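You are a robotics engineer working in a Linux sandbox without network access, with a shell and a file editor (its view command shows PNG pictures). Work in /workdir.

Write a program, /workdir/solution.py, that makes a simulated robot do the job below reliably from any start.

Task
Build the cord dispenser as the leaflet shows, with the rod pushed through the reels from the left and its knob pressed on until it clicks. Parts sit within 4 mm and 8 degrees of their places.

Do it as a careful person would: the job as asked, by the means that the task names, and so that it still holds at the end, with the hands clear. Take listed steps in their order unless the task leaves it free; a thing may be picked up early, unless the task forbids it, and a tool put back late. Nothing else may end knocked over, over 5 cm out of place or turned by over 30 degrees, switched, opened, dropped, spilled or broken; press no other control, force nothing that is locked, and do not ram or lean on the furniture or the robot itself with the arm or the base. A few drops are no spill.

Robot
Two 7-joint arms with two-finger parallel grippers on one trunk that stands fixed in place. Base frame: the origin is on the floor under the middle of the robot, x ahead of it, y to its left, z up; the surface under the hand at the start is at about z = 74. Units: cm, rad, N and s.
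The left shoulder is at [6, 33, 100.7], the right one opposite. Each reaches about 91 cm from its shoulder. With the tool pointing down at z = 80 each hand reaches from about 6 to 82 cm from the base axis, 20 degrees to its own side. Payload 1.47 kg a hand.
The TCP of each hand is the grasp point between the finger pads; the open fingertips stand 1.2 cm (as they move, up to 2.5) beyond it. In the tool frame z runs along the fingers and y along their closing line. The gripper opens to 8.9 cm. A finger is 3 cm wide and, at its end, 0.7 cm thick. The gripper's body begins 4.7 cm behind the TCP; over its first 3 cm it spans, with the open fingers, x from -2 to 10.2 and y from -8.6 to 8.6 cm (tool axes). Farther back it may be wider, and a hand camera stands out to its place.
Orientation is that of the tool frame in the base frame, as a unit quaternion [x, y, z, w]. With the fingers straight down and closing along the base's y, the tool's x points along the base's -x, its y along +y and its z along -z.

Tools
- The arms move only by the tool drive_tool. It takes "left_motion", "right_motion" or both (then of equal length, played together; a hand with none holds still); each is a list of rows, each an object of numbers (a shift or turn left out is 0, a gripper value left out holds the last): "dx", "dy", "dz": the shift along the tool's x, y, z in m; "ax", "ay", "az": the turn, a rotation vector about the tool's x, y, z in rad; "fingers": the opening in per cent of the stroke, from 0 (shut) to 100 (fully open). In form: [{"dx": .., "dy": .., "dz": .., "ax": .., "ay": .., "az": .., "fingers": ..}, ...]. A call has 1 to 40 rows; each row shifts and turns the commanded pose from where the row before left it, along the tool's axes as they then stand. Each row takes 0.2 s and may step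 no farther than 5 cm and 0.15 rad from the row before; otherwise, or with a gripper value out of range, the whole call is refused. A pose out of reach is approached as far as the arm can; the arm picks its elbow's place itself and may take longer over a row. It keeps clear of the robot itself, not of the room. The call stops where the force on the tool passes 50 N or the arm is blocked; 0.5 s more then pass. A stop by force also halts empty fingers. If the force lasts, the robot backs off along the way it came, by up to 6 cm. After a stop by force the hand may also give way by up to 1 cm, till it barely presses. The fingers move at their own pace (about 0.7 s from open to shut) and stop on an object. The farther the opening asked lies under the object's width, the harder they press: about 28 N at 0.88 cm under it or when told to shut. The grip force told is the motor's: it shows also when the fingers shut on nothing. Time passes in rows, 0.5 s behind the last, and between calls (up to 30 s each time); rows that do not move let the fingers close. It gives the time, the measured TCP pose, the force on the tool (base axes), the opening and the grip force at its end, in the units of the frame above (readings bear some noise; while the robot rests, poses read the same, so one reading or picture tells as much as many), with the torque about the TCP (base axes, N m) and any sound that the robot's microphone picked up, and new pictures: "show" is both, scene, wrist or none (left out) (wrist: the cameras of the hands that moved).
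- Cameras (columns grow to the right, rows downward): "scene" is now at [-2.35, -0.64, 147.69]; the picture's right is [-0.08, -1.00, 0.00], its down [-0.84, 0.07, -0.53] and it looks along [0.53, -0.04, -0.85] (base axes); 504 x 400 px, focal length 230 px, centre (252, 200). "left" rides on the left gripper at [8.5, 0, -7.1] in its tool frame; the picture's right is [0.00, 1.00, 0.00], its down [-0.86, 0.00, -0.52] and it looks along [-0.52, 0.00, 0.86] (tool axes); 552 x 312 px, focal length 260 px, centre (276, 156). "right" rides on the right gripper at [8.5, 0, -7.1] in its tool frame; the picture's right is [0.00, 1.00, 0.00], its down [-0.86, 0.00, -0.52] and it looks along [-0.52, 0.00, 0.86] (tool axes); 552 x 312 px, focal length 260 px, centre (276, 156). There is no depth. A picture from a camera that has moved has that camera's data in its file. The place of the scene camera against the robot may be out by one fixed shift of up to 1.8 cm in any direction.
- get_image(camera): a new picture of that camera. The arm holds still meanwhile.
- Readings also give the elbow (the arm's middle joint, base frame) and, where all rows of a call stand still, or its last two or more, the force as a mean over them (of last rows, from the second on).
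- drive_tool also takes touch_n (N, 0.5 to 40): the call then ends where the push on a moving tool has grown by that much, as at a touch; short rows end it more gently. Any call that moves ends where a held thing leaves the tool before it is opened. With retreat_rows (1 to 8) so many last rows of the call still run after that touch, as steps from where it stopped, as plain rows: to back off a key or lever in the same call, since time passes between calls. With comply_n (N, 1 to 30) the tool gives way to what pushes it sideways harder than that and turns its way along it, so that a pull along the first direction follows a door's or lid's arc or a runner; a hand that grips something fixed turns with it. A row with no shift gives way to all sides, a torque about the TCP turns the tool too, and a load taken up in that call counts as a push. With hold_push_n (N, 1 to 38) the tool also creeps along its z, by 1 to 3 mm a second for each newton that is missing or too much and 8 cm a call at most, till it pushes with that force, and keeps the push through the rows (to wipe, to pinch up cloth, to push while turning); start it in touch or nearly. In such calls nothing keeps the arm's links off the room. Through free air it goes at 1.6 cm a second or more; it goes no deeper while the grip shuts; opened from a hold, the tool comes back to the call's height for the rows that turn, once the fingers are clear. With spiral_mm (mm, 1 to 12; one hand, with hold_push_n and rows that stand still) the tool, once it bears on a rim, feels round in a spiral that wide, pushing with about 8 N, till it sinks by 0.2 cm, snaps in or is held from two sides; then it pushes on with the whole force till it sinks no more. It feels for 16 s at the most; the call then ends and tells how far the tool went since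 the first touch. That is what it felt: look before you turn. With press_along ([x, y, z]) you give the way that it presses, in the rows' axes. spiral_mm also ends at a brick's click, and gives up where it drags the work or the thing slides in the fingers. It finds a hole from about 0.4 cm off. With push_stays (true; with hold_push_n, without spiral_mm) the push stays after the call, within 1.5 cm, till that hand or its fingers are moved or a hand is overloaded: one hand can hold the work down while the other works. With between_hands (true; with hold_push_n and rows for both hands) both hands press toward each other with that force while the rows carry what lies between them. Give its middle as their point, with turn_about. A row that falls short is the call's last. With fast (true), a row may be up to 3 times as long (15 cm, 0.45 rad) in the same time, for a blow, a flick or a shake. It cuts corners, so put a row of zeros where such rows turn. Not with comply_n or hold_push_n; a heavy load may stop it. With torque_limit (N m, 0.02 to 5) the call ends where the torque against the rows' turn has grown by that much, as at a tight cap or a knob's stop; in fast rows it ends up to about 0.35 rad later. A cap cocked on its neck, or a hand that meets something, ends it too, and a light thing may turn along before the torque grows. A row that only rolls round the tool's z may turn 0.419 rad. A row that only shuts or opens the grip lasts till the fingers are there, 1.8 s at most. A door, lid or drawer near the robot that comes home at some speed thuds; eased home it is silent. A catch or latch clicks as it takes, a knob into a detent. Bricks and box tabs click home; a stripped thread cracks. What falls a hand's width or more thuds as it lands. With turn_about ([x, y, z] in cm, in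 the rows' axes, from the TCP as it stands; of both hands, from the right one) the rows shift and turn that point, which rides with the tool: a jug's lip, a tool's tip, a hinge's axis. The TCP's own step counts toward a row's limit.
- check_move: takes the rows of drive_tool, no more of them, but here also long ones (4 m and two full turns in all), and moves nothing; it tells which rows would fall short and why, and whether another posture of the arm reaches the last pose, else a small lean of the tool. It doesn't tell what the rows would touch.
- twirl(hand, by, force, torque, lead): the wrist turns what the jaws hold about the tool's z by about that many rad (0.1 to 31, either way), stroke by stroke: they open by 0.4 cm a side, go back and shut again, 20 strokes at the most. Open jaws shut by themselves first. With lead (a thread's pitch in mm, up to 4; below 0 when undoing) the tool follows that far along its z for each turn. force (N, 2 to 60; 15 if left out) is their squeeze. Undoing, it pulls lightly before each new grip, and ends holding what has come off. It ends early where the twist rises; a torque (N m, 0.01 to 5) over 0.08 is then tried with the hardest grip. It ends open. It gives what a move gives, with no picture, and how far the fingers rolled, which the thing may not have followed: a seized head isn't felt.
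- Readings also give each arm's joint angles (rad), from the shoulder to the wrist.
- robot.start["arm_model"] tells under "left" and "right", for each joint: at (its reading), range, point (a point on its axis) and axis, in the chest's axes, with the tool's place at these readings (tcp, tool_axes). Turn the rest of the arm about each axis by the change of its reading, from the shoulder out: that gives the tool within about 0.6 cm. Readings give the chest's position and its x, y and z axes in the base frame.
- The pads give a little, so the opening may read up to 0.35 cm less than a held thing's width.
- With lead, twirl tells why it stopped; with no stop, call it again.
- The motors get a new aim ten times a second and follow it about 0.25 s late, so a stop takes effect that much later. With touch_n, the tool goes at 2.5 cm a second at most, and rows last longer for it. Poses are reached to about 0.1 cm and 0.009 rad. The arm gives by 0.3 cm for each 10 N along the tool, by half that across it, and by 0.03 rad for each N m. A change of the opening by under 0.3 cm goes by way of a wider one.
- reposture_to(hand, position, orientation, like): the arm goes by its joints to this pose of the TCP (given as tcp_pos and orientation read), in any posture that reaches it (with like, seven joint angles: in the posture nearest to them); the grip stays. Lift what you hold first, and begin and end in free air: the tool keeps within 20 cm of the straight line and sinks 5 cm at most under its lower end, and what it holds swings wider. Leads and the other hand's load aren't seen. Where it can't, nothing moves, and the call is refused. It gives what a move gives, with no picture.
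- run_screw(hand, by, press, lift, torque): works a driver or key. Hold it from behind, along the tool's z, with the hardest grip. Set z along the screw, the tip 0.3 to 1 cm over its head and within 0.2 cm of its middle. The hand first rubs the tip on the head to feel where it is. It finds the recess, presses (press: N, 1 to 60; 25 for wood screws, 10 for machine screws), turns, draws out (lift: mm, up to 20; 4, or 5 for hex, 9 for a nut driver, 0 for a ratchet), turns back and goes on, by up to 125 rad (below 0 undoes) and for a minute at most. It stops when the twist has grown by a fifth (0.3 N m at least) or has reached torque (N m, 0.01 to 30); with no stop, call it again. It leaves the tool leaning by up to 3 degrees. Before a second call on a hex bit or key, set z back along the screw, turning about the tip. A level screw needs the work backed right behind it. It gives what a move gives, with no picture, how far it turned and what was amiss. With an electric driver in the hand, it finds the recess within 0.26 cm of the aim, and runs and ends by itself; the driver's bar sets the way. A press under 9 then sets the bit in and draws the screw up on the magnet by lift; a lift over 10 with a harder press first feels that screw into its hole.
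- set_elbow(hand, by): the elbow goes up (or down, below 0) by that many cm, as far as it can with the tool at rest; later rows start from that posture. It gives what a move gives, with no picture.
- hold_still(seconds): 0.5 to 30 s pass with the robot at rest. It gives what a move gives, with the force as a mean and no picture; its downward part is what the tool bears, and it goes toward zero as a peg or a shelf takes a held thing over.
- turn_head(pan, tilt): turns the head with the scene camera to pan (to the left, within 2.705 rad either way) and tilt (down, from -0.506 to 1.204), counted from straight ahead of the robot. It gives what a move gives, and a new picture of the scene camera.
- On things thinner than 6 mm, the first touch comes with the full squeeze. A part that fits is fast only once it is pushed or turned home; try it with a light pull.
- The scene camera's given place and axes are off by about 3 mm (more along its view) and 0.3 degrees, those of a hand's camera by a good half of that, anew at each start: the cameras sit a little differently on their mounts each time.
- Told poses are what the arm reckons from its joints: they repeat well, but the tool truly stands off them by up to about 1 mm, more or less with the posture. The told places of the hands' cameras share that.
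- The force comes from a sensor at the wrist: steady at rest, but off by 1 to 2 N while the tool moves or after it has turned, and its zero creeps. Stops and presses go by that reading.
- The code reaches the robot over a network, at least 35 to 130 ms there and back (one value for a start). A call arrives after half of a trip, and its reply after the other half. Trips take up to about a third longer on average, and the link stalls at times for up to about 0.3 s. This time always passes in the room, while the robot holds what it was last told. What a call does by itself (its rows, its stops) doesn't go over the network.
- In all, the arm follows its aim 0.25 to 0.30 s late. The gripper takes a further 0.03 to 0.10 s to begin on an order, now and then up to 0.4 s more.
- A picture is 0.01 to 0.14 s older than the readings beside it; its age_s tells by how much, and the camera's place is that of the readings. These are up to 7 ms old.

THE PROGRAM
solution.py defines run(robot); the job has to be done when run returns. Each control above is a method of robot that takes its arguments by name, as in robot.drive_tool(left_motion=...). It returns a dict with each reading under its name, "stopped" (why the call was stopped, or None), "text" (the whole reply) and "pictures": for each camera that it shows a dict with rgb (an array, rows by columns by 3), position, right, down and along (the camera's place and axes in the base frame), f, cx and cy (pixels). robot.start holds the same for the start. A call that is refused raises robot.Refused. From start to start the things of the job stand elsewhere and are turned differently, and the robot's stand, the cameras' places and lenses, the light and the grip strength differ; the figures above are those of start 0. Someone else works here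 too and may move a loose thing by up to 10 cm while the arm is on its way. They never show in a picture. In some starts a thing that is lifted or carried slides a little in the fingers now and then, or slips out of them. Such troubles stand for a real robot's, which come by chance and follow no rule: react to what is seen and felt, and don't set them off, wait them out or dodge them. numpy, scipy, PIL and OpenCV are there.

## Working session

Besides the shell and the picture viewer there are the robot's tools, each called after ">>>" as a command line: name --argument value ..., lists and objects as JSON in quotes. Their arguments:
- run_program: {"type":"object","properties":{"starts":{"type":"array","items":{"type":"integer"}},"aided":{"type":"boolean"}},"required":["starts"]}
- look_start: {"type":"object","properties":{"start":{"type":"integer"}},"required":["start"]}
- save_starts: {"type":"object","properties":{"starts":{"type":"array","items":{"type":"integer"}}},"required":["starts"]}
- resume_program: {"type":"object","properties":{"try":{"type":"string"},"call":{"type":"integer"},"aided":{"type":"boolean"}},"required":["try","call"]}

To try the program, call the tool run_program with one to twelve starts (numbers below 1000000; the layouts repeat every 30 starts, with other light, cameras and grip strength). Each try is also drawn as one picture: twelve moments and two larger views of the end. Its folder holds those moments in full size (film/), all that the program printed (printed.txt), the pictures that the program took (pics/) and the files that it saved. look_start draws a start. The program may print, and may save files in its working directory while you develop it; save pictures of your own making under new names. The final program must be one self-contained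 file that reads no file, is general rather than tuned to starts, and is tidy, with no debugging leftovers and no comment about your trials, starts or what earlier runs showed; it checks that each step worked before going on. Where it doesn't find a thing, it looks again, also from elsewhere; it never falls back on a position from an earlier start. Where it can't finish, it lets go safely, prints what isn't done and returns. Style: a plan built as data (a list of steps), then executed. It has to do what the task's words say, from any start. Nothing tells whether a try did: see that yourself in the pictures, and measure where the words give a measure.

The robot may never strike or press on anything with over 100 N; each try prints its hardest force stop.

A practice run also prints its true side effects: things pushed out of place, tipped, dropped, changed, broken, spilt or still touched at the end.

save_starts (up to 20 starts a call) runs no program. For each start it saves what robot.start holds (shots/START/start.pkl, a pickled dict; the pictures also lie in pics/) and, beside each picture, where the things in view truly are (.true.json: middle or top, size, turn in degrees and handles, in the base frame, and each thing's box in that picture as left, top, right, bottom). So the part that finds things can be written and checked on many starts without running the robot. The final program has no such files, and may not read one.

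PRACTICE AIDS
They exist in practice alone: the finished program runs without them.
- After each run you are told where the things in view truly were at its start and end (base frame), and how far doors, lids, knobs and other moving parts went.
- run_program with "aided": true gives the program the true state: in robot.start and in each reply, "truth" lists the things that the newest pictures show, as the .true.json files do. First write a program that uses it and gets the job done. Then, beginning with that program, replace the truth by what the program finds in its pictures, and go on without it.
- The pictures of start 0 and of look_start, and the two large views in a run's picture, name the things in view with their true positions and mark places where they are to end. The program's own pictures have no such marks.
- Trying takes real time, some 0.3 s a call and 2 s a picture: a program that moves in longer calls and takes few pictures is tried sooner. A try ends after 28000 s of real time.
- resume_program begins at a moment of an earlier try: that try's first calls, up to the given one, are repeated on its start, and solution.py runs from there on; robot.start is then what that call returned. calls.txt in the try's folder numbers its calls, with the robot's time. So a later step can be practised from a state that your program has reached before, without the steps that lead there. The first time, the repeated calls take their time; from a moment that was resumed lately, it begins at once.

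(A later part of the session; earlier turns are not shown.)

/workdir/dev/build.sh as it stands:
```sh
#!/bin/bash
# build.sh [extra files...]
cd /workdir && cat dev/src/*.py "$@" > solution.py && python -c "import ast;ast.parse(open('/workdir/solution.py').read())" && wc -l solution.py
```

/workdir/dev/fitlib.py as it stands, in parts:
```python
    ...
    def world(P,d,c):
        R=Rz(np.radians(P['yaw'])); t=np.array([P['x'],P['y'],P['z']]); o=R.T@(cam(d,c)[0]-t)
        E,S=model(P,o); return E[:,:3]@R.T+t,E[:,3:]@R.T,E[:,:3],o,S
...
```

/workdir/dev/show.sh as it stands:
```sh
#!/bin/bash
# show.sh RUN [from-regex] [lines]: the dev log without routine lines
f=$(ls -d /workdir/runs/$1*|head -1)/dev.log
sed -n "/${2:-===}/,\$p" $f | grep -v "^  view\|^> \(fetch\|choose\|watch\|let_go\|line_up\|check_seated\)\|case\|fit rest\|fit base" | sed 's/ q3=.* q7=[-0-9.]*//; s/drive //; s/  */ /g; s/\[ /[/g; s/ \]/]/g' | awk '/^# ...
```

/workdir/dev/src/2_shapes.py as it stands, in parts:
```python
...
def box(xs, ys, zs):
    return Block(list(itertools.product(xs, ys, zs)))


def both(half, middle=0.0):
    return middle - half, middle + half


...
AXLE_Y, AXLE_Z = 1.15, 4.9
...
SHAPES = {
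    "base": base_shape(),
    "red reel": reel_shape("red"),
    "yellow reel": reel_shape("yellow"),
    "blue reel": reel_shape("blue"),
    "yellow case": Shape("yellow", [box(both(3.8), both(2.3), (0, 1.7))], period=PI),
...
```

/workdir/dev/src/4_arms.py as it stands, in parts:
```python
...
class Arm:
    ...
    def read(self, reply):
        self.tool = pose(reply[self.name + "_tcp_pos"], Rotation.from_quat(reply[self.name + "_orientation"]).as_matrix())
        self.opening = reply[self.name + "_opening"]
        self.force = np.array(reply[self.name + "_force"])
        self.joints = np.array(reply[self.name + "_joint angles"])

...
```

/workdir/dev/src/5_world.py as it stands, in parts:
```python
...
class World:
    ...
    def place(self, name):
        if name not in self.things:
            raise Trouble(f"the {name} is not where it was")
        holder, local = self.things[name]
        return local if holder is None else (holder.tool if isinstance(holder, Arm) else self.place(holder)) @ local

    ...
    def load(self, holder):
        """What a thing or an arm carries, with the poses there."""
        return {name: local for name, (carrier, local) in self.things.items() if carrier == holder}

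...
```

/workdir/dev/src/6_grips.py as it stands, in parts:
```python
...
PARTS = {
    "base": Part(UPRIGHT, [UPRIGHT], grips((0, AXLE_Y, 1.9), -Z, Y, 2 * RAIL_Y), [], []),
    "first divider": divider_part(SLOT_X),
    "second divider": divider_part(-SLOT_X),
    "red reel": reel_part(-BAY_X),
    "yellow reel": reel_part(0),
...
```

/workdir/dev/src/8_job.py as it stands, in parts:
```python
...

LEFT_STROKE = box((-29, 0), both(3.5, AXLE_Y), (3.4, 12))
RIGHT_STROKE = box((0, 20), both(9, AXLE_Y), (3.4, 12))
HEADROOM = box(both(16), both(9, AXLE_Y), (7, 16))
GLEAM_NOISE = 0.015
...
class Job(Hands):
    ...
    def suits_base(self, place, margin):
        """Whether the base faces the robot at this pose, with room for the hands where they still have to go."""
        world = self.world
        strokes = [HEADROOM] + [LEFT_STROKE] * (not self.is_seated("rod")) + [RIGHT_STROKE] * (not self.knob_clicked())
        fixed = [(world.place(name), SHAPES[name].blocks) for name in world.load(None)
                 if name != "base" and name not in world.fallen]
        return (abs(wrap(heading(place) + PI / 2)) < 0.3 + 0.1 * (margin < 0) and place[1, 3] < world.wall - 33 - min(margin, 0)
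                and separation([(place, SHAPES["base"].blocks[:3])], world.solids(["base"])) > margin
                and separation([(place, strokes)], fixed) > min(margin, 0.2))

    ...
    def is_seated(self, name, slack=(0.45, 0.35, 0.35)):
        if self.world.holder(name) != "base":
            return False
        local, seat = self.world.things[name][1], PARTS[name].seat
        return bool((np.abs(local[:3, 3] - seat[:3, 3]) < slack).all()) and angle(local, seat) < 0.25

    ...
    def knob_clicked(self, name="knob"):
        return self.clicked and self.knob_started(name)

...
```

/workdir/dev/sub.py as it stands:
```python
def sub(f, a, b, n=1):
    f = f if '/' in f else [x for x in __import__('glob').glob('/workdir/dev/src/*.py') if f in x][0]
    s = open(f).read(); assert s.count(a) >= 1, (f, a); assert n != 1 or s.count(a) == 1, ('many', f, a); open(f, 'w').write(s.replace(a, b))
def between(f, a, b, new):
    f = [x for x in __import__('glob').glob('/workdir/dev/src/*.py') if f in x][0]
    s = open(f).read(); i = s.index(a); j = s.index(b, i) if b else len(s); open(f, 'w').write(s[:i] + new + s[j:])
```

>>> run_program --starts '[22,23,24,25,26,27,28,29]' --aided true

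```text
start 22: the program ran to its end; ended at 486 s after 282 calls; force stops 0; side effects: none; picture: runs/026_start22/film.png
truly, at the start (base frame, cm): dispenser base middle [46.9, 3.9, 77.1], turned -94.0 degrees; divider middle [49.2, 26.6, 76.6], turned -88.0 degrees; divider middle [49.4, 19.6, 76.6], turned -88.0 degrees; red cord reel middle [39.0, -27.6, 75.5], turned -111.0 degrees; yellow cord reel middle [65.2, -17.5, 75.5], turned -78.0 degrees; blue cord reel middle [33.5, -4.4, 75.5], turned -100.0 degrees; reel rod middle [55.3, 24.4, 76.7], turned 2.0 degrees; cord comb middle [36.0, 26.7, 75.5], turned -155.0 degrees; rod knob middle [57.0, -33.3, 75.1], turned 48.0 degrees; parts rest middle [51.6, 23.1, 75.4], turned -88.0 degrees; leaflet middle [72.9, 11.6, 87.3], turned -103.0 degrees; yellow sample case middle [45.0, -42.5, 74.8], turned -6.0 degrees
truly, at the end (base frame, cm): dispenser base middle [46.6, 3.8, 77.1], turned -92.0 degrees; divider middle [47.7, 5.9, 77.4], turned -92.0 degrees; divider middle [47.6, 1.6, 77.4], turned -92.0 degrees; red cord reel middle [47.8, 7.8, 78.7], turned 178.0 degrees; yellow cord reel middle [47.7, 3.5, 78.7], turned -2.0 degrees; blue cord reel middle [47.6, -0.7, 78.7], turned -2.0 degrees; reel rod middle [47.7, 4.1, 78.9], turned -2.0 degrees; cord comb middle [42.4, 3.9, 77.1], turned -92.0 degrees; rod knob middle [47.5, -4.4, 78.9], turned 178.0 degrees; parts rest middle [51.4, 23.1, 75.4], turned -88.0 degrees; yellow sample case middle [45.0, -42.5, 74.8], turned -6.0 degrees; leaflet middle [72.9, 11.6, 87.3], turned -103.0 degrees; brown mailer left inner wall middle [43.7, -53.6, 74.1], turned to 0.0 degrees (shut 90.0, open 0.0); brown mailer left wall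 top middle [43.7, -57.0, 74.1], turned to 0.0 degrees (shut 90.0, open 0.0); brown mailer left outer wall middle [43.7, -60.5, 74.1], turned to -0.0 degrees (shut 90.0, open 0.0); brown mailer left front ear middle [35.3, -61.6, 74.1], turned to -0.0 degrees (shut 90.0, open 0.0)
truly, parts that move: brown mailer left inner wall turns from 90 (shut) to 0 (open) degrees: 0 at the start, 0 to 0 on the way, 0 at the end; brown mailer left wall top turns from 90 (shut) to 0 (open) degrees: 0 at the start, 0 to 0 on the way, 0 at the end; brown mailer left outer wall turns from 90 (shut) to 0 (open) degrees: -0 at the start, -0 to -0 on the way, -0 at the end; brown mailer left front ear turns from 90 (shut) to 0 (open) degrees: -0 at the start, -0 to -0 on the way, -0 at the end; brown mailer left lid wing turns from 90 (shut) to 0 (open) degrees: 0 at the start, 0 to 0 on the way, 0 at the end; brown mailer left back ear turns from 90 (shut) to 0 (open) degrees: 0 at the start, 0 to 0 on the way, 0 at the end
calls 282 views 87 real 615 cpu 44

start 23: the program ran to its end; ended at 488 s after 297 calls; force stops 0; side effects: none; picture: runs/026_start23/film.png
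truly, at the start (base frame, cm): dispenser base middle [48.5, 2.2, 77.1], turned 23.0 degrees; divider middle [44.7, 27.9, 76.6], turned -85.0 degrees; divider middle [45.4, 20.9, 76.6], turned -85.0 degrees; red cord reel middle [48.0, -33.4, 75.5], turned -65.0 degrees; yellow cord reel middle [63.0, -25.1, 75.5], turned 176.0 degrees; blue cord reel middle [52.1, -16.8, 75.5], turned -103.0 degrees; reel rod middle [50.9, 26.1, 76.7], turned 5.0 degrees; cord comb middle [34.4, -8.7, 75.5], turned -78.0 degrees; rod knob middle [59.3, -36.2, 75.1], turned -117.0 degrees; parts rest middle [47.3, 24.6, 75.4], turned -85.0 degrees; leaflet middle [70.9, 1.8, 87.3], turned -89.0 degrees
truly, at the end (base frame, cm): dispenser base middle [48.5, 1.8, 77.1], turned -90.0 degrees; divider middle [49.7, 3.8, 77.4], turned -90.0 degrees; divider middle [49.6, -0.4, 77.4], turned -90.0 degrees; red cord reel middle [49.6, 5.7, 78.7], turned 180.0 degrees; yellow cord reel middle [49.6, 1.5, 78.7], turned 0.0 degrees; blue cord reel middle [49.6, -2.7, 78.7], turned 180.0 degrees; reel rod middle [49.6, 2.0, 78.9], turned 0.0 degrees; cord comb middle [44.3, 1.8, 77.1], turned -90.0 degrees; rod knob middle [49.6, -6.4, 78.9], turned 0.0 degrees; parts rest middle [47.3, 24.6, 75.4], turned -85.0 degrees; yellow sample case middle [50.0, -42.5, 74.8], turned -6.0 degrees; brown mailer left inner wall middle [48.7, -53.6, 74.1], turned to 0.0 degrees (shut 90.0, open 0.0); leaflet middle [70.9, 1.8, 87.3], turned -89.0 degrees; brown mailer left front ear middle [40.3, -61.6, 74.1], turned to -0.0 degrees (shut 90.0, open 0.0); brown mailer left outer wall middle [48.7, -60.5, 74.1], turned to -0.0 degrees (shut 90.0, open 0.0); brown mailer left back ear middle [57.1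, -61.6, 74.1], turned to 0.0 degrees (shut 90.0, open 0.0)
truly, parts that move: brown mailer left inner wall turns from 90 (shut) to 0 (open) degrees: 0 at the start, 0 to 0 on the way, 0 at the end; brown mailer left wall top turns from 90 (shut) to 0 (open) degrees: 0 at the start, 0 to 0 on the way, 0 at the end; brown mailer left outer wall turns from 90 (shut) to 0 (open) degrees: -0 at the start, -0 to -0 on the way, -0 at the end; brown mailer left front ear turns from 90 (shut) to 0 (open) degrees: -0 at the start, -0 to -0 on the way, -0 at the end; brown mailer left back ear turns from 90 (shut) to 0 (open) degrees: 0 at the start, 0 to 0 on the way, 0 at the end; brown mailer left lid wing turns from 90 (shut) to 0 (open) degrees: 0 at the start, 0 to 0 on the way, 0 at the end
calls 297 views 91 real 615 cpu 44

start 24: the program ran to its end; ended at 495 s after 287 calls; force stops 0; side effects: none; picture: runs/026_start24/film.png
truly, at the start (base frame, cm): dispenser base middle [50.1, 8.8, 77.1], turned -83.0 degrees; divider middle [54.5, 35.1, 76.6], turned -62.0 degrees; divider middle [57.8, 29.0, 76.6], turned -62.0 degrees; red cord reel middle [42.9, -16.2, 75.5], turned 5.0 degrees; yellow cord reel middle [58.0, -15.4, 75.5], turned 70.0 degrees; blue cord reel middle [41.4, -6.1, 75.5], turned -77.0 degrees; reel rod middle [60.9, 35.9, 76.7], turned 28.0 degrees; cord comb middle [38.0, 22.1, 75.5], turned 103.0 degrees; rod knob middle [43.8, -25.2, 75.1], turned 110.0 degrees; yellow sample case middle [50.0, -32.5, 74.8], turned -6.0 degrees; parts rest middle [58.1, 33.1, 75.4], turned -62.0 degrees; green sample case middle [62.0, -39.5, 74.8], turned 5.0 degrees; brown mailer left inner wall middle [48.7, -43.6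, 74.1], turned to 0.0 degrees (shut 90.0, open 0.0); brown mailer left wall top middle [48.7, -47.0, 74.1], turned to 0.0 degrees (shut 90.0, open 0.0)
truly, at the end (base frame, cm): dispenser base middle [49.9, 8.3, 77.1], turned -83.0 degrees; divider middle [50.8, 10.5, 77.4], turned -83.0 degrees; divider middle [51.3, 6.2, 77.4], turned -83.0 degrees; red cord reel middle [50.6, 12.4, 78.7], turned 7.0 degrees; yellow cord reel middle [51.1, 8.1, 78.7], turned 7.0 degrees; blue cord reel middle [51.5, 4.1, 78.7], turned 7.0 degrees; reel rod middle [51.0, 8.7, 78.9], turned 7.0 degrees; cord comb middle [45.6, 7.7, 77.1], turned 97.0 degrees; rod knob middle [51.9, 0.2, 78.9], turned 6.0 degrees; yellow sample case middle [50.0, -32.5, 74.8], turned -6.0 degrees; parts rest middle [58.1, 33.1, 75.4], turned -61.0 degrees; brown mailer left inner wall middle [48.7, -43.6, 74.1], turned to 0.0 degrees (shut 90.0, open 0.0); brown mailer left front ear middle [40.2, -51.6, 74.1], turned to -0.0 degrees (shut 90.0, open 0.0); brown mailer left outer wall middle [48.7, -50.5, 74.1], turned to -0.0 degrees (shut 90.0, open 0.0); green sample case middle [62.0, -39.5, 74.8], turned 5.0 degrees; brown mailer front wall middle [40.1, -63.5, 74.1], turned to 0.0 degrees (shut 90.0, open 0.0)
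truly, parts that move: brown mailer left inner wall turns from 90 (shut) to 0 (open) degrees: 0 at the start, 0 to 0 on the way, 0 at the end; brown mailer left wall top turns from 90 (shut) to 0 (open) degrees: 0 at the start, 0 to 0 on the way, 0 at the end; brown mailer left outer wall turns from 90 (shut) to 0 (open) degrees: -0 at the start, -0 to -0 on the way, -0 at the end; brown mailer left back ear turns from 90 (shut) to 0 (open) degrees: 0 at the start, 0 to 0 on the way, 0 at the end; brown mailer left front ear turns from 90 (shut) to 0 (open) degrees: -0 at the start, -0 to -0 on the way, -0 at the end; brown mailer front wall turns from 90 (shut) to 0 (open) degrees: 0 at the start, 0 to 0 on the way, 0 at the end
calls 287 views 89 real 638 cpu 37

start 25: the program ran to its end; ended at 557 s after 304 calls; force stops 0; side effects: none; picture: runs/026_start25/film.png
truly, at the start (base frame, cm): dispenser base middle [57.9, -5.5, 77.1], turned 9.0 degrees; divider middle [48.5, 28.2, 76.6], turned -70.0 degrees; divider middle [50.9, 21.7, 76.6], turned -70.0 degrees; red cord reel middle [36.4, -30.9, 75.5], turned -25.0 degrees; yellow cord reel middle [58.3, -22.7, 75.5], turned -135.0 degrees; blue cord reel middle [40.4, -8.7, 75.5], turned 81.0 degrees; reel rod middle [55.0, 28.0, 76.7], turned 20.0 degrees; cord comb middle [48.6, 6.7, 75.5], turned 20.0 degrees; rod knob middle [66.9, -29.1, 75.1], turned -180.0 degrees; parts rest middle [51.8, 25.7, 75.4], turned -70.0 degrees; yellow sample case middle [50.0, -42.5, 74.8], turned -6.0 degrees
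truly, at the end (base frame, cm): dispenser base middle [58.0, -5.3, 77.1], turned -92.0 degrees; divider middle [59.1, -3.3, 77.4], turned -92.0 degrees; divider middle [59.0, -7.5, 77.4], turned -92.0 degrees; red cord reel middle [59.2, -1.4, 78.7], turned -2.0 degrees; yellow cord reel middle [59.1, -5.6, 78.7], turned 178.0 degrees; blue cord reel middle [59.0, -9.7, 78.7], turned -2.0 degrees; reel rod middle [59.1, -5.1, 78.9], turned -2.0 degrees; cord comb middle [53.7, -5.2, 77.1], turned 88.0 degrees; rod knob middle [58.9, -13.6, 78.9], turned 178.0 degrees; parts rest middle [51.8, 25.7, 75.4], turned -70.0 degrees; yellow sample case middle [50.0, -42.5, 74.8], turned -6.0 degrees; brown mailer left inner wall middle [48.7, -53.6, 74.1], turned to 0.0 degrees (shut 90.0, open 0.0); brown mailer left wall top middle [48.7, -57.0, 74.1], turned to 0.0 degrees (shut 90.0, open 0.0); brown mailer left front ear middle [40.3, -61.6, 74.1], turned to -0.0 degrees (shut 90.0, open 0.0); brown mailer left outer wall middle [48.7, -60.5, 74.1], turned to -0.0 degrees (shut 90.0, open 0.0); brown mailer left back ear middle [57.1, -61.6, 74.1], turned to 0.0 degrees (shut 90.0, open 0.0)
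truly, parts that move: brown mailer left inner wall turns from 90 (shut) to 0 (open) degrees: 0 at the start, 0 to 0 on the way, 0 at the end; brown mailer left wall top turns from 90 (shut) to 0 (open) degrees: 0 at the start, 0 to 0 on the way, 0 at the end; brown mailer left front ear turns from 90 (shut) to 0 (open) degrees: -0 at the start, -0 to -0 on the way, -0 at the end; brown mailer left outer wall turns from 90 (shut) to 0 (open) degrees: -0 at the start, -0 to -0 on the way, -0 at the end; brown mailer left back ear turns from 90 (shut) to 0 (open) degrees: 0 at the start, 0 to 0 on the way, 0 at the end; brown mailer left lid wing turns from 90 (shut) to 0 (open) degrees: 0 at the start, 0 to 0 on the way, 0 at the end
calls 304 views 91 real 687 cpu 52

start 26: the program ran to its end; ended at 690 s after 375 calls; force stops 0; side effects: none; picture: runs/026_start26/film.png
truly, at the start (base frame, cm): dispenser base middle [48.0, -2.6, 77.1], turned -13.0 degrees; divider middle [38.1, 25.7, 76.6], turned -113.0 degrees; divider middle [35.3, 19.3, 76.6], turned -113.0 degrees; red cord reel middle [43.2, -34.8, 75.5], turned 6.0 degrees; yellow cord reel middle [47.8, -16.7, 75.5], turned -154.0 degrees; blue cord reel middle [31.4, -15.7, 75.5], turned -133.0 degrees; reel rod middle [42.7, 21.2, 76.7], turned -23.0 degrees; cord comb middle [28.3, 4.4, 75.5], turned 141.0 degrees; rod knob middle [55.8, -15.6, 75.1], turned 91.0 degrees; parts rest middle [38.8, 21.6, 75.4], turned -113.0 degrees; yellow sample case middle [40.0, -42.5, 74.8], turned -6.0 degrees; leaflet middle [71.8, -2.7, 87.3], turned -98.0 degrees; green sample case middle [52.0, -49.5, 74.8], turned 5.0 degrees
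truly, at the end (base frame, cm): dispenser base middle [48.0, -0.5, 77.1], turned -93.0 degrees; divider middle [49.3, 1.6, 77.4], turned -93.0 degrees; divider middle [49.0, -2.7, 77.4], turned -93.0 degrees; red cord reel middle [49.3, 3.5, 78.7], turned -3.0 degrees; yellow cord reel middle [49.1, -0.8, 78.7], turned 177.0 degrees; blue cord reel middle [48.9, -4.9, 78.7], turned 177.0 degrees; reel rod middle [49.2, -0.2, 78.9], turned -3.0 degrees; cord comb middle [43.8, -0.2, 77.1], turned -93.0 degrees; rod knob middle [48.7, -8.7, 78.9], turned -3.0 degrees; parts rest middle [38.8, 21.6, 75.4], turned -113.0 degrees; yellow sample case middle [40.0, -42.5, 74.8], turned -6.0 degrees; brown mailer left inner wall middle [38.7, -53.6, 74.1], turned to 0.0 degrees (shut 90.0, open 0.0); brown mailer left wall top middle [38.7, -57.0, 74.1], turned to 0.0 degrees (shut 90.0, open 0.0); brown mailer left outer wall middle [38.7, -60.5, 74.1], turned to -0.0 degrees (shut 90.0, open 0.0); leaflet middle [71.8, -2.7, 87.3], turned -98.0 degrees; brown mailer left front ear middle [30.3, -61.6, 74.1], turned to -0.0 degrees (shut 90.0, open 0.0)
truly, parts that move: brown mailer left inner wall turns from 90 (shut) to 0 (open) degrees: 0 at the start, 0 to 0 on the way, 0 at the end; brown mailer left wall top turns from 90 (shut) to 0 (open) degrees: 0 at the start, 0 to 0 on the way, 0 at the end; brown mailer left outer wall turns from 90 (shut) to 0 (open) degrees: -0 at the start, -0 to -0 on the way, -0 at the end; brown mailer left back ear turns from 90 (shut) to 0 (open) degrees: 0 at the start, 0 to 0 on the way, 0 at the end; brown mailer left front ear turns from 90 (shut) to 0 (open) degrees: -0 at the start, -0 to -0 on the way, -0 at the end
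Trouble on the way to 'comb on its pins': a part slipped out of the fingers.
Trouble on the way to 'comb on its pins': a part slipped out of the fingers.
Trouble on the way to 'comb on its pins': the comb is not between the fingers.
calls 375 views 117 real 810 cpu 75

start 27: the program ran to its end; ended at 505 s after 305 calls; force stops 0; side effects: none; picture: runs/026_start27/film.png
truly, at the start (base frame, cm): dispenser base middle [44.6, 1.3, 77.1], turned -93.0 degrees; divider middle [39.5, 34.8, 76.6], turned -97.0 degrees; divider middle [38.6, 27.9, 76.6], turned -97.0 degrees; red cord reel middle [32.0, -24.6, 75.5], turned 41.0 degrees; yellow cord reel middle [53.1, -15.6, 75.5], turned 103.0 degrees; blue cord reel middle [42.4, -16.1, 75.5], turned 71.0 degrees; reel rod middle [45.2, 31.7, 76.7], turned -7.0 degrees; cord comb middle [28.9, 6.0, 75.5], turned 75.0 degrees; rod knob middle [53.3, -26.3, 75.1], turned -169.0 degrees; parts rest middle [41.3, 31.1, 75.4], turned -97.0 degrees; leaflet middle [64.6, 13.3, 87.3], turned -96.0 degrees; yellow sample case middle [40.0, -37.5, 74.8], turned -6.0 degrees; green sample case middle [52.0, -44.5, 74.8], turned 5.0 degrees
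truly, at the end (base frame, cm): dispenser base middle [42.5, 1.2, 77.1], turned -101.0 degrees; divider middle [44.0, 3.0, 77.4], turned -101.0 degrees; divider middle [43.2, -1.2, 77.4], turned -101.0 degrees; red cord reel middle [44.4, 4.9, 78.7], turned -11.0 degrees; yellow cord reel middle [43.6, 0.7, 78.7], turned 169.0 degrees; blue cord reel middle [42.8, -3.4, 78.7], turned -11.0 degrees; reel rod middle [43.7, 1.3, 78.9], turned -11.0 degrees; cord comb middle [38.3, 2.0, 77.1], turned 79.0 degrees; rod knob middle [42.1, -7.1, 78.9], turned 169.0 degrees; yellow sample case middle [40.0, -37.5, 74.8], turned -6.0 degrees; parts rest middle [41.3, 31.1, 75.4], turned -97.0 degrees; leaflet middle [64.6, 13.3, 87.3], turned -96.0 degrees; brown mailer left inner wall middle [38.7, -48.6, 74.1], turned to 0.0 degrees (shut 90.0, open 0.0); green sample case middle [52.0, -44.5, 74.8], turned 5.0 degrees; brown mailer left wall top middle [38.7, -52.0, 74.1], turned to 0.0 degrees (shut 90.0, open 0.0); brown mailer left outer wall middle [38.7, -55.5, 74.1], turned to -0.0 degrees (shut 90.0, open 0.0)
truly, parts that move: brown mailer left inner wall turns from 90 (shut) to 0 (open) degrees: 0 at the start, 0 to 0 on the way, 0 at the end; brown mailer left wall top turns from 90 (shut) to 0 (open) degrees: 0 at the start, 0 to 0 on the way, 0 at the end; brown mailer left outer wall turns from 90 (shut) to 0 (open) degrees: -0 at the start, -0 to -0 on the way, -0 at the end; brown mailer left front ear turns from 90 (shut) to 0 (open) degrees: -0 at the start, -0 to -0 on the way, -0 at the end; brown mailer left back ear turns from 90 (shut) to 0 (open) degrees: 0 at the start, 0 to 0 on the way, 0 at the end; brown mailer left lid wing turns from 90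 (shut) to 0 (open) degrees: 0 at the start, 0 to 0 on the way, 0 at the end
calls 305 views 93 real 612 cpu 39

start 28: the program ran to its end; ended at 884 s after 434 calls; force stops 0; side effects: none; picture: runs/026_start28/film.png
truly, at the start (base frame, cm): dispenser base middle [40.7, 2.5, 77.1], turned 78.0 degrees; divider middle [29.2, 27.3, 76.6], turned -79.0 degrees; divider middle [30.5, 20.4, 76.6], turned -79.0 degrees; red cord reel middle [45.6, -29.0, 75.5], turned 76.0 degrees; yellow cord reel middle [44.5, -19.7, 75.5], turned 19.0 degrees; blue cord reel middle [32.1, -21.8, 75.5], turned -83.0 degrees; reel rod middle [35.5, 26.1, 76.7], turned 10.0 degrees; cord comb middle [40.3, -10.0, 75.5], turned 178.0 degrees; rod knob middle [37.8, -15.3, 75.1], turned -168.0 degrees; parts rest middle [32.0, 24.3, 75.4], turned -79.0 degrees; yellow sample case middle [40.0, -42.5, 74.8], turned -6.0 degrees; leaflet middle [73.2, -2.9, 87.3], turned -76.0 degrees
truly, at the end (base frame, cm): dispenser base middle [40.7, 2.4, 77.1], turned -90.0 degrees; divider middle [41.9, 4.5, 77.4], turned -90.0 degrees; divider middle [41.8, 0.2, 77.4], turned -90.0 degrees; red cord reel middle [41.9, 6.5, 78.7], turned -180.0 degrees; yellow cord reel middle [41.9, 2.2, 78.7], turned -180.0 degrees; blue cord reel middle [41.9, -2.0, 78.7], turned -180.0 degrees; reel rod middle [41.9, 2.8, 78.9], turned 0.0 degrees; cord comb middle [40.5, -10.0, 75.5], turned 179.0 degrees; rod knob middle [42.9, -17.9, 75.1], turned 73.0 degrees; parts rest middle [32.0, 24.3, 75.4], turned -79.0 degrees; yellow sample case middle [40.0, -42.5, 74.8], turned -6.0 degrees; brown mailer left inner wall middle [38.7, -53.6, 74.1], turned to 0.0 degrees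 (shut 90.0, open 0.0); green sample case middle [52.0, -49.5, 74.8], turned 5.0 degrees; brown mailer left wall top middle [38.7, -57.0, 74.1], turned to 0.0 degrees (shut 90.0, open 0.0); brown mailer left outer wall middle [38.7, -60.5, 74.1], turned to -0.0 degrees (shut 90.0, open 0.0); brown mailer left front ear middle [30.3, -61.6, 74.1], turned to -0.0 degrees (shut 90.0, open 0.0)
truly, parts that move: brown mailer left inner wall turns from 90 (shut) to 0 (open) degrees: 0 at the start, 0 to 0 on the way, 0 at the end; brown mailer left wall top turns from 90 (shut) to 0 (open) degrees: 0 at the start, 0 to 0 on the way, 0 at the end; brown mailer left outer wall turns from 90 (shut) to 0 (open) degrees: -0 at the start, -0 to -0 on the way, -0 at the end; brown mailer left back ear turns from 90 (shut) to 0 (open) degrees: 0 at the start, 0 to 0 on the way, 0 at the end; brown mailer left front ear turns from 90 (shut) to 0 (open) degrees: -0 at the start, -0 to -0 on the way, -0 at the end
Trouble on the way to 'knob on the rod': the right hand met something on its way.
Trouble on the way to 'knob on the rod': the right hand met something on its way.
Trouble on the way to 'knob on the rod': the right hand met something on its way.
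Trouble on the way to 'knob on the rod': the right hand met something on its way.
Trouble on the way to 'knob on the rod': the right hand met something on its way.
Trouble on the way to 'knob on the rod': the right hand met something on its way.
Trouble on the way to 'knob on the rod': the right hand met something on its way.
Trouble on the way to 'knob on the rod': the right hand met something on its way.
Trouble on the way to 'knob on the rod': the right hand met something on its way.
Not done: knob on the rod; knob pressed on until it clicks; comb on its pins
calls 434 views 121 real 997 cpu 77

start 29: the program ran to its end; ended at 649 s after 353 calls; force stops 0; side effects: none; picture: runs/026_start29/film.png
truly, at the start (base frame, cm): dispenser base middle [45.2, -0.5, 77.1], turned -90.0 degrees; divider middle [33.6, 27.1, 76.6], turned -100.0 degrees; divider middle [32.4, 20.2, 76.6], turned -100.0 degrees; red cord reel middle [46.8, -32.8, 75.5], turned 161.0 degrees; yellow cord reel middle [51.2, -15.9, 75.5], turned -108.0 degrees; blue cord reel middle [31.9, -23.8, 75.5], turned 114.0 degrees; reel rod middle [39.1, 23.7, 76.7], turned -10.0 degrees; cord comb middle [29.2, -9.6, 75.5], turned -67.0 degrees; rod knob middle [43.7, -18.2, 75.1], turned -49.0 degrees; parts rest middle [35.2, 23.3, 75.4], turned -100.0 degrees; leaflet middle [73.1, 4.5, 87.3], turned -98.0 degrees; yellow sample case middle [40.0, -42.5, 74.8], turned -6.0 degrees
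truly, at the end (base frame, cm): dispenser base middle [45.3, -0.4, 77.1], turned -90.0 degrees; divider middle [46.5, 1.7, 77.4], turned -90.0 degrees; divider middle [46.5, -2.6, 77.4], turned -90.0 degrees; red cord reel middle [46.5, 3.6, 78.7], turned 180.0 degrees; yellow cord reel middle [46.5, -0.7, 78.7], turned 0.0 degrees; blue cord reel middle [46.5, -4.9, 78.7], turned 0.0 degrees; reel rod middle [46.5, -0.1, 78.9], turned 0.0 degrees; cord comb middle [41.1, -0.3, 77.1], turned -90.0 degrees; rod knob middle [46.5, -8.6, 78.9], turned 0.0 degrees; parts rest middle [35.1, 23.3, 75.4], turned -100.0 degrees; yellow sample case middle [40.0, -42.5, 74.8], turned -6.0 degrees; brown mailer left inner wall middle [38.7, -53.6, 74.1], turned to 0.0 degrees (shut 90.0, open 0.0); green sample case middle [52.0, -49.5, 74.8], turned 5.0 degrees; brown mailer left wall top middle [38.7, -57.0, 74.1], turned to 0.0 degrees (shut 90.0, open 0.0); leaflet middle [73.1, 4.5, 87.3], turned -98.0 degrees; brown mailer left outer wall middle [38.7, -60.5, 74.1], turned to -0.0 degrees (shut 90.0, open 0.0)
truly, parts that move: brown mailer left inner wall turns from 90 (shut) to 0 (open) degrees: 0 at the start, 0 to 0 on the way, 0 at the end; brown mailer left wall top turns from 90 (shut) to 0 (open) degrees: 0 at the start, 0 to 0 on the way, 0 at the end; brown mailer left outer wall turns from 90 (shut) to 0 (open) degrees: -0 at the start, -0 to -0 on the way, -0 at the end; brown mailer left back ear turns from 90 (shut) to 0 (open) degrees: 0 at the start, 0 to 0 on the way, 0 at the end; brown mailer left lid wing turns from 90 (shut) to 0 (open) degrees: 0 at the start, 0 to 0 on the way, 0 at the end
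Trouble on the way to 'knob on the rod': a part slipped out of the fingers.
calls 353 views 107 real 759 cpu 70
```

```bash
cd /workdir; dev/show.sh 026_start28 "=== step 9" 70 | cut -c1-220
```

```text
=== step 9 knob on the rod (after call 228)
> review rod
 offset rod [-0.1 0.01 -0.08] rot [0. -0.02 -0.09]
 reviewed rod [0.69, 0.69, 0.35] off [-0.12 0.03 -0.09] err[0. -0.02 -0.1]
 way right->right z[0. 0.43 -0.9] w2.2 o4.4 cpu 0.3
> pick knob
 fit knob 0.85 moved [0.01 0.07 -0.06] err[-0.02 0.07 -0.06]
#236 t409.5 r n13 {'touch_n': 5} p[37.76 -15.53 77.25] F[-0.1 0.1 0.2] o4.35 g0.1 
 fit knob 0.78 moved [0. 0.03 0.02] rot [0.04 -0.04 -0.] err[-0.02 0.09 -0.05]
#241 t420.2 repos r n0 {} p[41.97 -11.9 85.35] F[0.3 -1. 0.6] o2.16 g27.3 
 held2 knob [0.68] first 0.68 n1 moved [0.02 -0.02 -0.12] nominal+ [0.02 -0.02 -0.12] rot [0.64 -0.01 -0.3] err[-0.06 -0.03 -0.]
#248 t437.7 r n12 {'touch_n': 5} p[42.01 -11.76 79.41] F[-0.1 -0.3 0.8] o2.16 g27.7 STOP row 12 (right hand): touch asked; the 
!!! the right hand met something on its way
> recover
=== step 9 knob on the rod (after call 250)
> review rod
 offset rod [-0.12 0.03 -0.09] rot [0. -0.02 -0.13]
 reviewed rod [0.69, 0.69, 0.28] off [-0.11 0.01 -0.07] err[0. -0.03 -0.08]
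 held2 knob [0.65] first 0.65 n1 moved [0.01 0.01 -0.01] nominal+ [0.03 -0. -0.13] rot [0.51 0.17 -0.24] err[-0.01 -0.11 -0.01]
#262 t470.8 r n12 {'touch_n': 5} p[41.93 -11.79 79.38] F[0. -0.4 0.6] o2.13 g27.5 STOP row 12 (right hand): touch asked; the 
!!! the right hand met something on its way
> recover
=== step 9 knob on the rod (after call 264)
> review rod
 offset rod [-0.11 0.01 -0.07] rot [-0. -0.05 0.01]
 reviewed rod [0.69, 0.69, 0.22] off [-0.12 0.02 -0.08] err[-0. -0.02 -0.09]
 held2 knob [0.68] first 0.68 n1 moved [-0.01 0. 0.] nominal+ [0.02 -0. -0.13] rot [0.46 -0.32 -0.22] err[-0.01 -0.14 -0.02]
#276 t504.3 r n12 {'touch_n': 5} p[41.97 -11.8 79.41] F[0.2 -0.3 0.4] o2.13 g27.5 STOP row 12 (right hand): touch asked; the 
!!! the right hand met something on its way
> recover
> put_down knob
#281 t515.4 r n13 {'touch_n': 3} p[42.71 -17.93 77.22] F[0. 0.3 0.5] o2.13 g28.0 STOP row 12 (right hand): touch asked; the 
=== step 9 knob on the rod (after call 284)
> review rod
 offset rod [-0.12 0.02 -0.08] rot [-0. -0.05 0.02]
 reviewed rod [0.69, 0.69, 0.38] off [-0.09 0.04 -0.1] err[0.01 -0.03 -0.09]
#291 t540.7 repos r n0 {} p[39.28 -23.95 101.03] F[0.9 -0.6 0.2] o8.88 g0.0 
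> hunt knob
 locate knob 0.79 at [42.99 -17.96 74.96] up [-0.03 0.01 -1.] err[-0.01 0.04 -0.14] cpu 1.2
#298 t559.3 repos r n0 {} p[48.06 -19.61 87.16] F[0.5 -0.8 -0.6] o8.88 g0.1 
 locate knob 0.68 at [43. -17.98 75.15] up [-0.01 -0.01 -1.] err[-0. 0.02 0.05] cpu 1.8
 way right->right z[-0.41 -0.05 -0.91] w2.2 o4.4 cpu 0.3
> pick knob
 fit knob 0.86 moved [-0.09 0.02 -0.09] err[-0.09 0.03 -0.09]
#308 t578.5 r n13 {'touch_n': 5} p[43.12 -17.93 77.28] F[0.1 -0.1 0.3] o4.4 g0.0 
 fit knob 0.85 moved [-0.15 -0.01 0.] rot [0. 0.01 -0.] err[-0.24 0.02 -0.09]
 held2 knob [0.68] first 0.67 n91 moved [0. -0.01 -0.18] nominal+ [0. -0.01 -0.18] rot [0.91 -0.34 -0.47] err[-0.06 -0.11 0.01]
#319 t606.5 r n12 {'touch_n': 5} p[42.03 -11.8 79.39] F[-0.3 0.5 0.8] o2.19 g27.6 STOP row 12 (right hand): touch asked; the 
!!! the right hand met something on its way
> recover
=== step 9 knob on the rod (after call 321)
> review rod
 offset rod [-0.09 0.04 -0.1] rot [-0. -0.09 0.08]
 reviewed rod [0.69, 0.69, 0.23] off [-0.12 0.01 -0.06] err[-0.02 -0.03 -0.07]
 held2 knob [0.68] first 0.68 n1 moved [0.01 -0. -0.01] nominal+ [0.01 -0.01 -0.19] rot [0.83 -0.53 -0.39] err[-0.03 -0.07 -0.02]
#333 t640.1 r n12 {'touch_n': 5} p[41.98 -11.69 79.4] F[0.1 -0.1 0.4] o2.19 g28.1 STOP row 12 (right hand): touch asked; the 
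!!! the right hand met something on its way
> recover
=== step 9 knob on the rod (after call 335)
> review rod
 offset rod [-0.12 0.01 -0.06] rot [-0. -0.04 0.02]
 reviewed rod [0.41, 0.4, 0.23] off [-0.13 -0.01 -0.05] err[0.01 -0.05 -0.08]
#344 t669.1 repos l n0 {} p[34. -0.62 89.54] F[-1.5 1.9 1.1] o8.88 g0.1 
 held2 knob [0.68] first 0.68 n1 moved [-0.02 0.01 0.01] nominal+ [-0.01 -0. -0.18] rot [0.45 -1.09 -0.21] err[0.02 -0.04 -0.06]
#348 t674.9 r n12 {'touch_n': 5} p[42. -11.65 79.39] F[0. -0.3 0.7] o2.19 g27.9 STOP row 12 (right hand): touch asked; the 
!!! the right hand met something on its way
> recover
> put_down knob
#353 t686.0 r n13 {'touch_n': 3} p[42.78 -17.97 77.17] F[0.3 0. -0.1] o2.19 g28.0 STOP row 12 (right hand): touch asked; the 
=== step 9 knob on the rod (after call 356)
```

View /workdir/runs/026_start28/film.png

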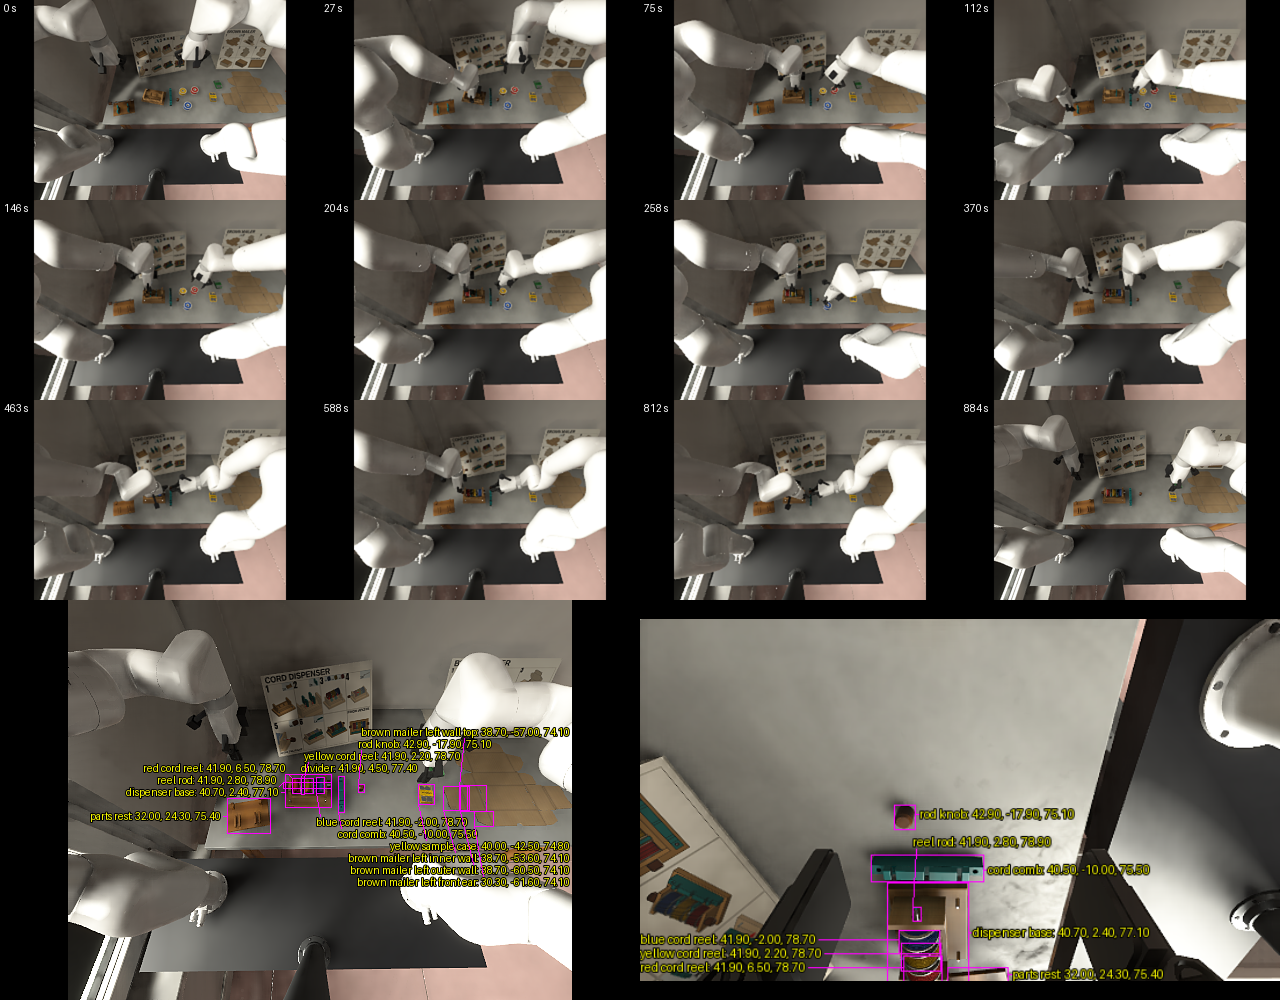

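```bash
cd /workdir; export OMP_NUM_THREADS=1 OPENBLAS_NUM_THREADS=1; cat > /tmp/e.py <<'E'
exec(open('/workdir/dev/sub.py').read())
sub('8_job','''LEFT_STROKE = box((-29, 0), both(3.5, AXLE_Y), (3.4, 12))
RIGHT_STROKE = box((0, 20), both(9, AXLE_Y), (3.4, 12))
''','''ROD_ROOM = [box((-29, 0), both(3.5, AXLE_Y), (3.4, 12)), box((-20, 0), both(2, AXLE_Y), (2, 12))]
KNOB_ROOM = [box((0, 20), both(9, AXLE_Y), (3.4, 12)), box((0, 14), both(3, AXLE_Y), (2, 12))]
''')
sub('8_job','''        strokes = [HEADROOM] + [LEFT_STROKE] * (not self.is_seated("rod")) + [RIGHT_STROKE] * (not self.knob_clicked())
        fixed = [(world.place(name), SHAPES[name].blocks) for name in world.load(None)
                 if name != "base" and name not in world.fallen]
''','''        strokes = [HEADROOM] + ROD_ROOM * (not self.is_seated("rod")) + KNOB_ROOM * (not self.knob_clicked())
        fixed = [(world.place(name), SHAPES[name].blocks) for name in world.load(None)
                 if name not in PARTS or (name == "comb" and not self.knob_clicked())]
''')
E
python /tmp/e.py; dev/build.sh; cat dev/t_plan.py; (python dev/t_plan.py $(seq 0 14) > /tmp/p1.txt 2>&1 & python dev/t_plan.py $(seq 15 29) > /tmp/p2.txt 2>&1; wait); cat /tmp/p1.txt /tmp/p2.txt | cut -c1-200
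```

```text
1967 solution.py
import pickle,glob,time,types,json,sys
exec(''.join(open(f).read() for f in sorted(glob.glob('/workdir/dev/src/*.py'))))
np.set_printoptions(precision=2,suppress=True,linewidth=170)
NM={'leaflet':'leaflet','base':'dispenser base','red reel':'red cord reel','yellow reel':'yellow cord reel','blue reel':'blue cord reel','yellow case':'yellow sample case','green case':'green sample case','comb':'cord comb','rest':'parts rest','knob':'rod knob'}
for i in map(int,sys.argv[1:]):
    s=pickle.load(open(f'/workdir/shots/{i}/start.pkl','rb')); t0=time.time()
    T={t['name']:t for f in glob.glob(f'/workdir/shots/{i}/pics/*.true.json') for t in json.load(open(f))['things']}
    j=Job(types.SimpleNamespace(start=s)); w=j.world
    for n,tn in NM.items():
        if tn in T: w.put(n,shift(*T[tn]['centre'][:2],74)@turn(Z,np.radians(T[tn]['yaw']))@SHAPES[n].stances[0])
    c=corners_of(w.solids(['leaflet'])); w.wall=max(w.wall,c[:,1].max()+WALL_GAP); w.front=min(w.front,c[:,0].min())
    if 'leaflet' not in T: w.put('leaflet',find_leaflet([w.view(a,s['pictures'][a.name]) for a in j.body.arms],w.solids()))
    out=f'{i} wall {w.wall:.0f} front {w.front:.0f}'
    try:
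        spot=w.place('base') if j.base_ready() else j.base_spot(); out+=f" base d{spot[:2,3]-w.place('base')[:2,3]} {np.degrees(heading(spot)):.0f}"
    except Trouble as e: print(out,e); continue
    for n in PARTS:
        if n=='base' and j.base_ready(): continue
        try:
            b=spot@shift(-8 if n=='rod' else 0)
            cost=min([c for c,_ in j.seating_ways(n,b)],default=99)
            way=j.choose_way(n,b); out+=f' | {n[:3]} {way.picker.name[0]}{way.fitter.name[0] if way.fitter else "LOOSE"}{cost:.0f}'
            if way.fitter and way.picker is not way.fitter: j.meeting_place(n,way)
            if n != 'base' and way.fitter:
                w.things[n] = (way.fitter, inverse(way.grip.tool)); far, near = {'rod': (-17.1*X+5*Z, -16.2*X), 'knob': (4*X+5*Z, 2.4*X)}.get(n, (7*Z, 4.9*Z) if 'reel' in n else (7*Z, 2.3*Z))
                working = [solid for o in (far, near, 0.4 * near) for solid in j.loaded(way.fitter, j.tool_for(n, o))]
                if any(way.fitter.solve(j.tool_for(n,o)) is None for o in (far,near)): out+=' UNREACH'
                wa = j.body.other(way.fitter); tg = (PARTS[n].seat[0, 3], AXLE_Y, 5); t = j.vantage(wa, tg, 1.1 if n in ('rod', 'knob') else 0.3, working)
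                out += ' vNONE' if t is None else ''
        except Trouble as e: out+=f' | {n[:5]} FAIL {str(e)[9:20]}'
        w.put(n,spot@PARTS[n].seat,None if n=='base' else 'base')
    print(out,f'{time.time()-t0:.0f}s',flush=True)
0 wall 40 front 27 base d[0. 0.] -90 | bas rr3 | fir ll3 | sec ll2 | red rl5 | yel rl5 | blu rl6 | rod ll2 | kno rr2 | com rr2 16s
1 wall 42 front 31 base d[0. 0.] -90 | bas ll2 | fir ll2 | sec ll2 | red rl5 | yel rl6 | blu rl5 | rod ll2 | kno rr2 | com rr2 24s
2 wall 42 front 37 base d[0. 2.] -90 | bas ll2 | fir ll2 | sec ll2 | red rl5 | yel rl6 | blu rl6 | rod ll2 | kno rr2 | com rr2 25s
3 wall 38 front 29 base d[0. 0.] -92 | fir ll3 | sec ll3 | red rl5 | yel rl5 | blu rl6 | rod ll2 | kno rr2 | com ll2 16s
4 wall 41 front 31 base d[0. 0.] -95 | fir ll3 | sec ll2 | red rl5 | yel rl6 | blu rl5 | rod ll2 | kno rr2 | com ll2 11s
5 wall 39 front 30 base d[-4.  0.] -90 | bas rr2 | fir ll3 | sec ll2 | red rl5 | yel lr6 | blu rl6 | rod ll2 | kno rr2 | com rr2 18s
6 wall 52 front 27 base d[0. 0.] -90 | bas ll1 | fir ll2 | sec ll2 | red rl5 | yel rl6 | blu rl6 | rod ll2 | kno rr2 | com ll2 10s
7 wall 43 front 34 base d[0. 0.] -90 | bas rr2 | fir ll3 | sec ll2 | red rl5 | yel rl5 | blu rl5 | rod ll2 | kno rr3 | com ll2 22s
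8 wall 41 front 40 base d[-2.  0.] -90 | bas ll2 | fir ll2 | sec ll2 | red rl5 | yel rl6 | blu rl5 | rod ll2 | kno rr2 | com rr2 33s
9 wall 45 front 34 base d[0. 0.] -90 | bas ll2 | fir ll3 | sec ll2 | red rl6 | yel rl6 | blu rl6 | rod ll2 | kno rr2 | com ll2 19s
10 wall 44 front 24 base d[0. 0.] -90 | bas ll2 | fir ll3 | sec ll2 | red rl5 | yel rl6 | blu rl5 | rod ll2 | kno rr2 | com ll2 23s
11 wall 42 front 32 base d[0. 0.] -90 | bas rr2 | fir ll3 | sec ll2 | red rl5 | yel rl5 | blu rl6 | rod ll2 | kno rr2 | com rr2 15s
12 wall 38 front 23 base d[ 8. -2.] -101 | bas ll2 | fir ll3 | sec ll2 | red rl5 | yel rl5 | blu rl6 | rod ll2 | kno rr2 | com rr2 9s
13 wall 43 front 37 base d[0. 0.] -101 | bas rr2 | fir ll2 | sec ll2 | red rl5 | yel rl6 | blu rl5 | rod ll2 | kno rr3 | com ll2 25s
14 wall 45 front 24 base d[0. 0.] -88 | fir ll3 | sec ll2 | red lr7 | yel rl5 | blu rl5 | rod ll2 | kno rr2 | com ll2 18s
15 wall 45 front 40 base d[0. 0.] -84 | fir ll3 | sec ll2 | red rl5 | yel rl6 | blu rl5 | rod ll2 | kno rr2 | com ll2 29s
16 wall 45 front 24 base d[-2.  8.] -90 | bas rr2 | fir ll3 | sec ll2 | red rl5 | yel rl6 | blu rl5 | rod ll2 | kno rr2 | com rr2 22s
17 wall 47 front 27 base d[6. 2.] -101 | bas ll2 | fir ll2 | sec ll2 | red rl5 | yel rl6 | blu rl6 | rod ll2 | kno rr2 | com ll2 11s
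18 wall 48 front 29 base d[0. 0.] -103 | fir ll2 | sec ll2 | red rl5 | yel rl5 | blu rl6 | rod ll2 | kno rr3 | com ll2 8s
19 wall 38 front 23 base d[ 0. -2.] -90 | bas rr2 | fir ll3 | sec ll3 | red rl5 | yel rl6 | blu rl6 | rod ll2 | kno rr3 | com ll2 16s
20 wall 54 front 32 base d[0. 0.] -90 | bas ll2 | fir ll2 | sec ll2 | red rl5 | yel rl6 | blu rl6 | rod ll2 | kno rr3 | com ll2 12s
21 wall 42 front 40 base d[0. 0.] -102 | fir ll2 | sec ll2 | red rl5 | yel rl6 | blu rl6 | rod ll2 | kno rr3 | com rr2 33s
22 wall 41 front 29 base d[0. 0.] -94 | fir ll3 | sec ll2 | red rl5 | yel rl6 | blu rl6 | rod ll2 | kno rr2 | com ll1 14s
23 wall 43 front 32 base d[0. 0.] -90 | bas ll2 | fir ll3 | sec ll2 | red rl5 | yel rl7 | blu rl6 | rod ll2 | kno rr2 | com rr2 16s
24 wall 52 front 36 base d[0. 0.] -83 | fir ll2 | sec ll2 | red rl5 | yel rl5 | blu rl6 | rod ll2 | kno rr2 | com ll2 19s
25 wall 45 front 34 base d[0. 0.] -90 | bas rr2 | fir ll3 | sec ll2 | red rl5 | yel rl5 | blu rl6 | rod ll2 | kno rr2 | com ll2 21s
26 wall 39 front 22 base d[0. 2.] -90 | bas ll2 | fir ll3 | sec ll2 | red rl5 | yel rl6 | blu rl5 | rod ll2 | kno rr3 | com ll2 22s
27 wall 49 front 26 base d[-2.  0.] -101 | bas rr2 | fir ll2 | sec ll2 | red rl5 | yel rl6 | blu rl5 | rod ll2 | kno rr2 | com ll2 13s
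28 wall 43 front 25 base d[6. 4.] -90 | bas ll3 | fir ll3 | sec ll2 | red rl5 | yel rl5 | blu rl5 | rod ll2 | kno rr3 | com rr2 23s
29 wall 41 front 26 base d[0. 0.] -90 | fir ll3 | sec ll2 | red rl5 | yel rl6 | blu rl5 | rod ll2 | kno rr3 | com rr2 19s
```

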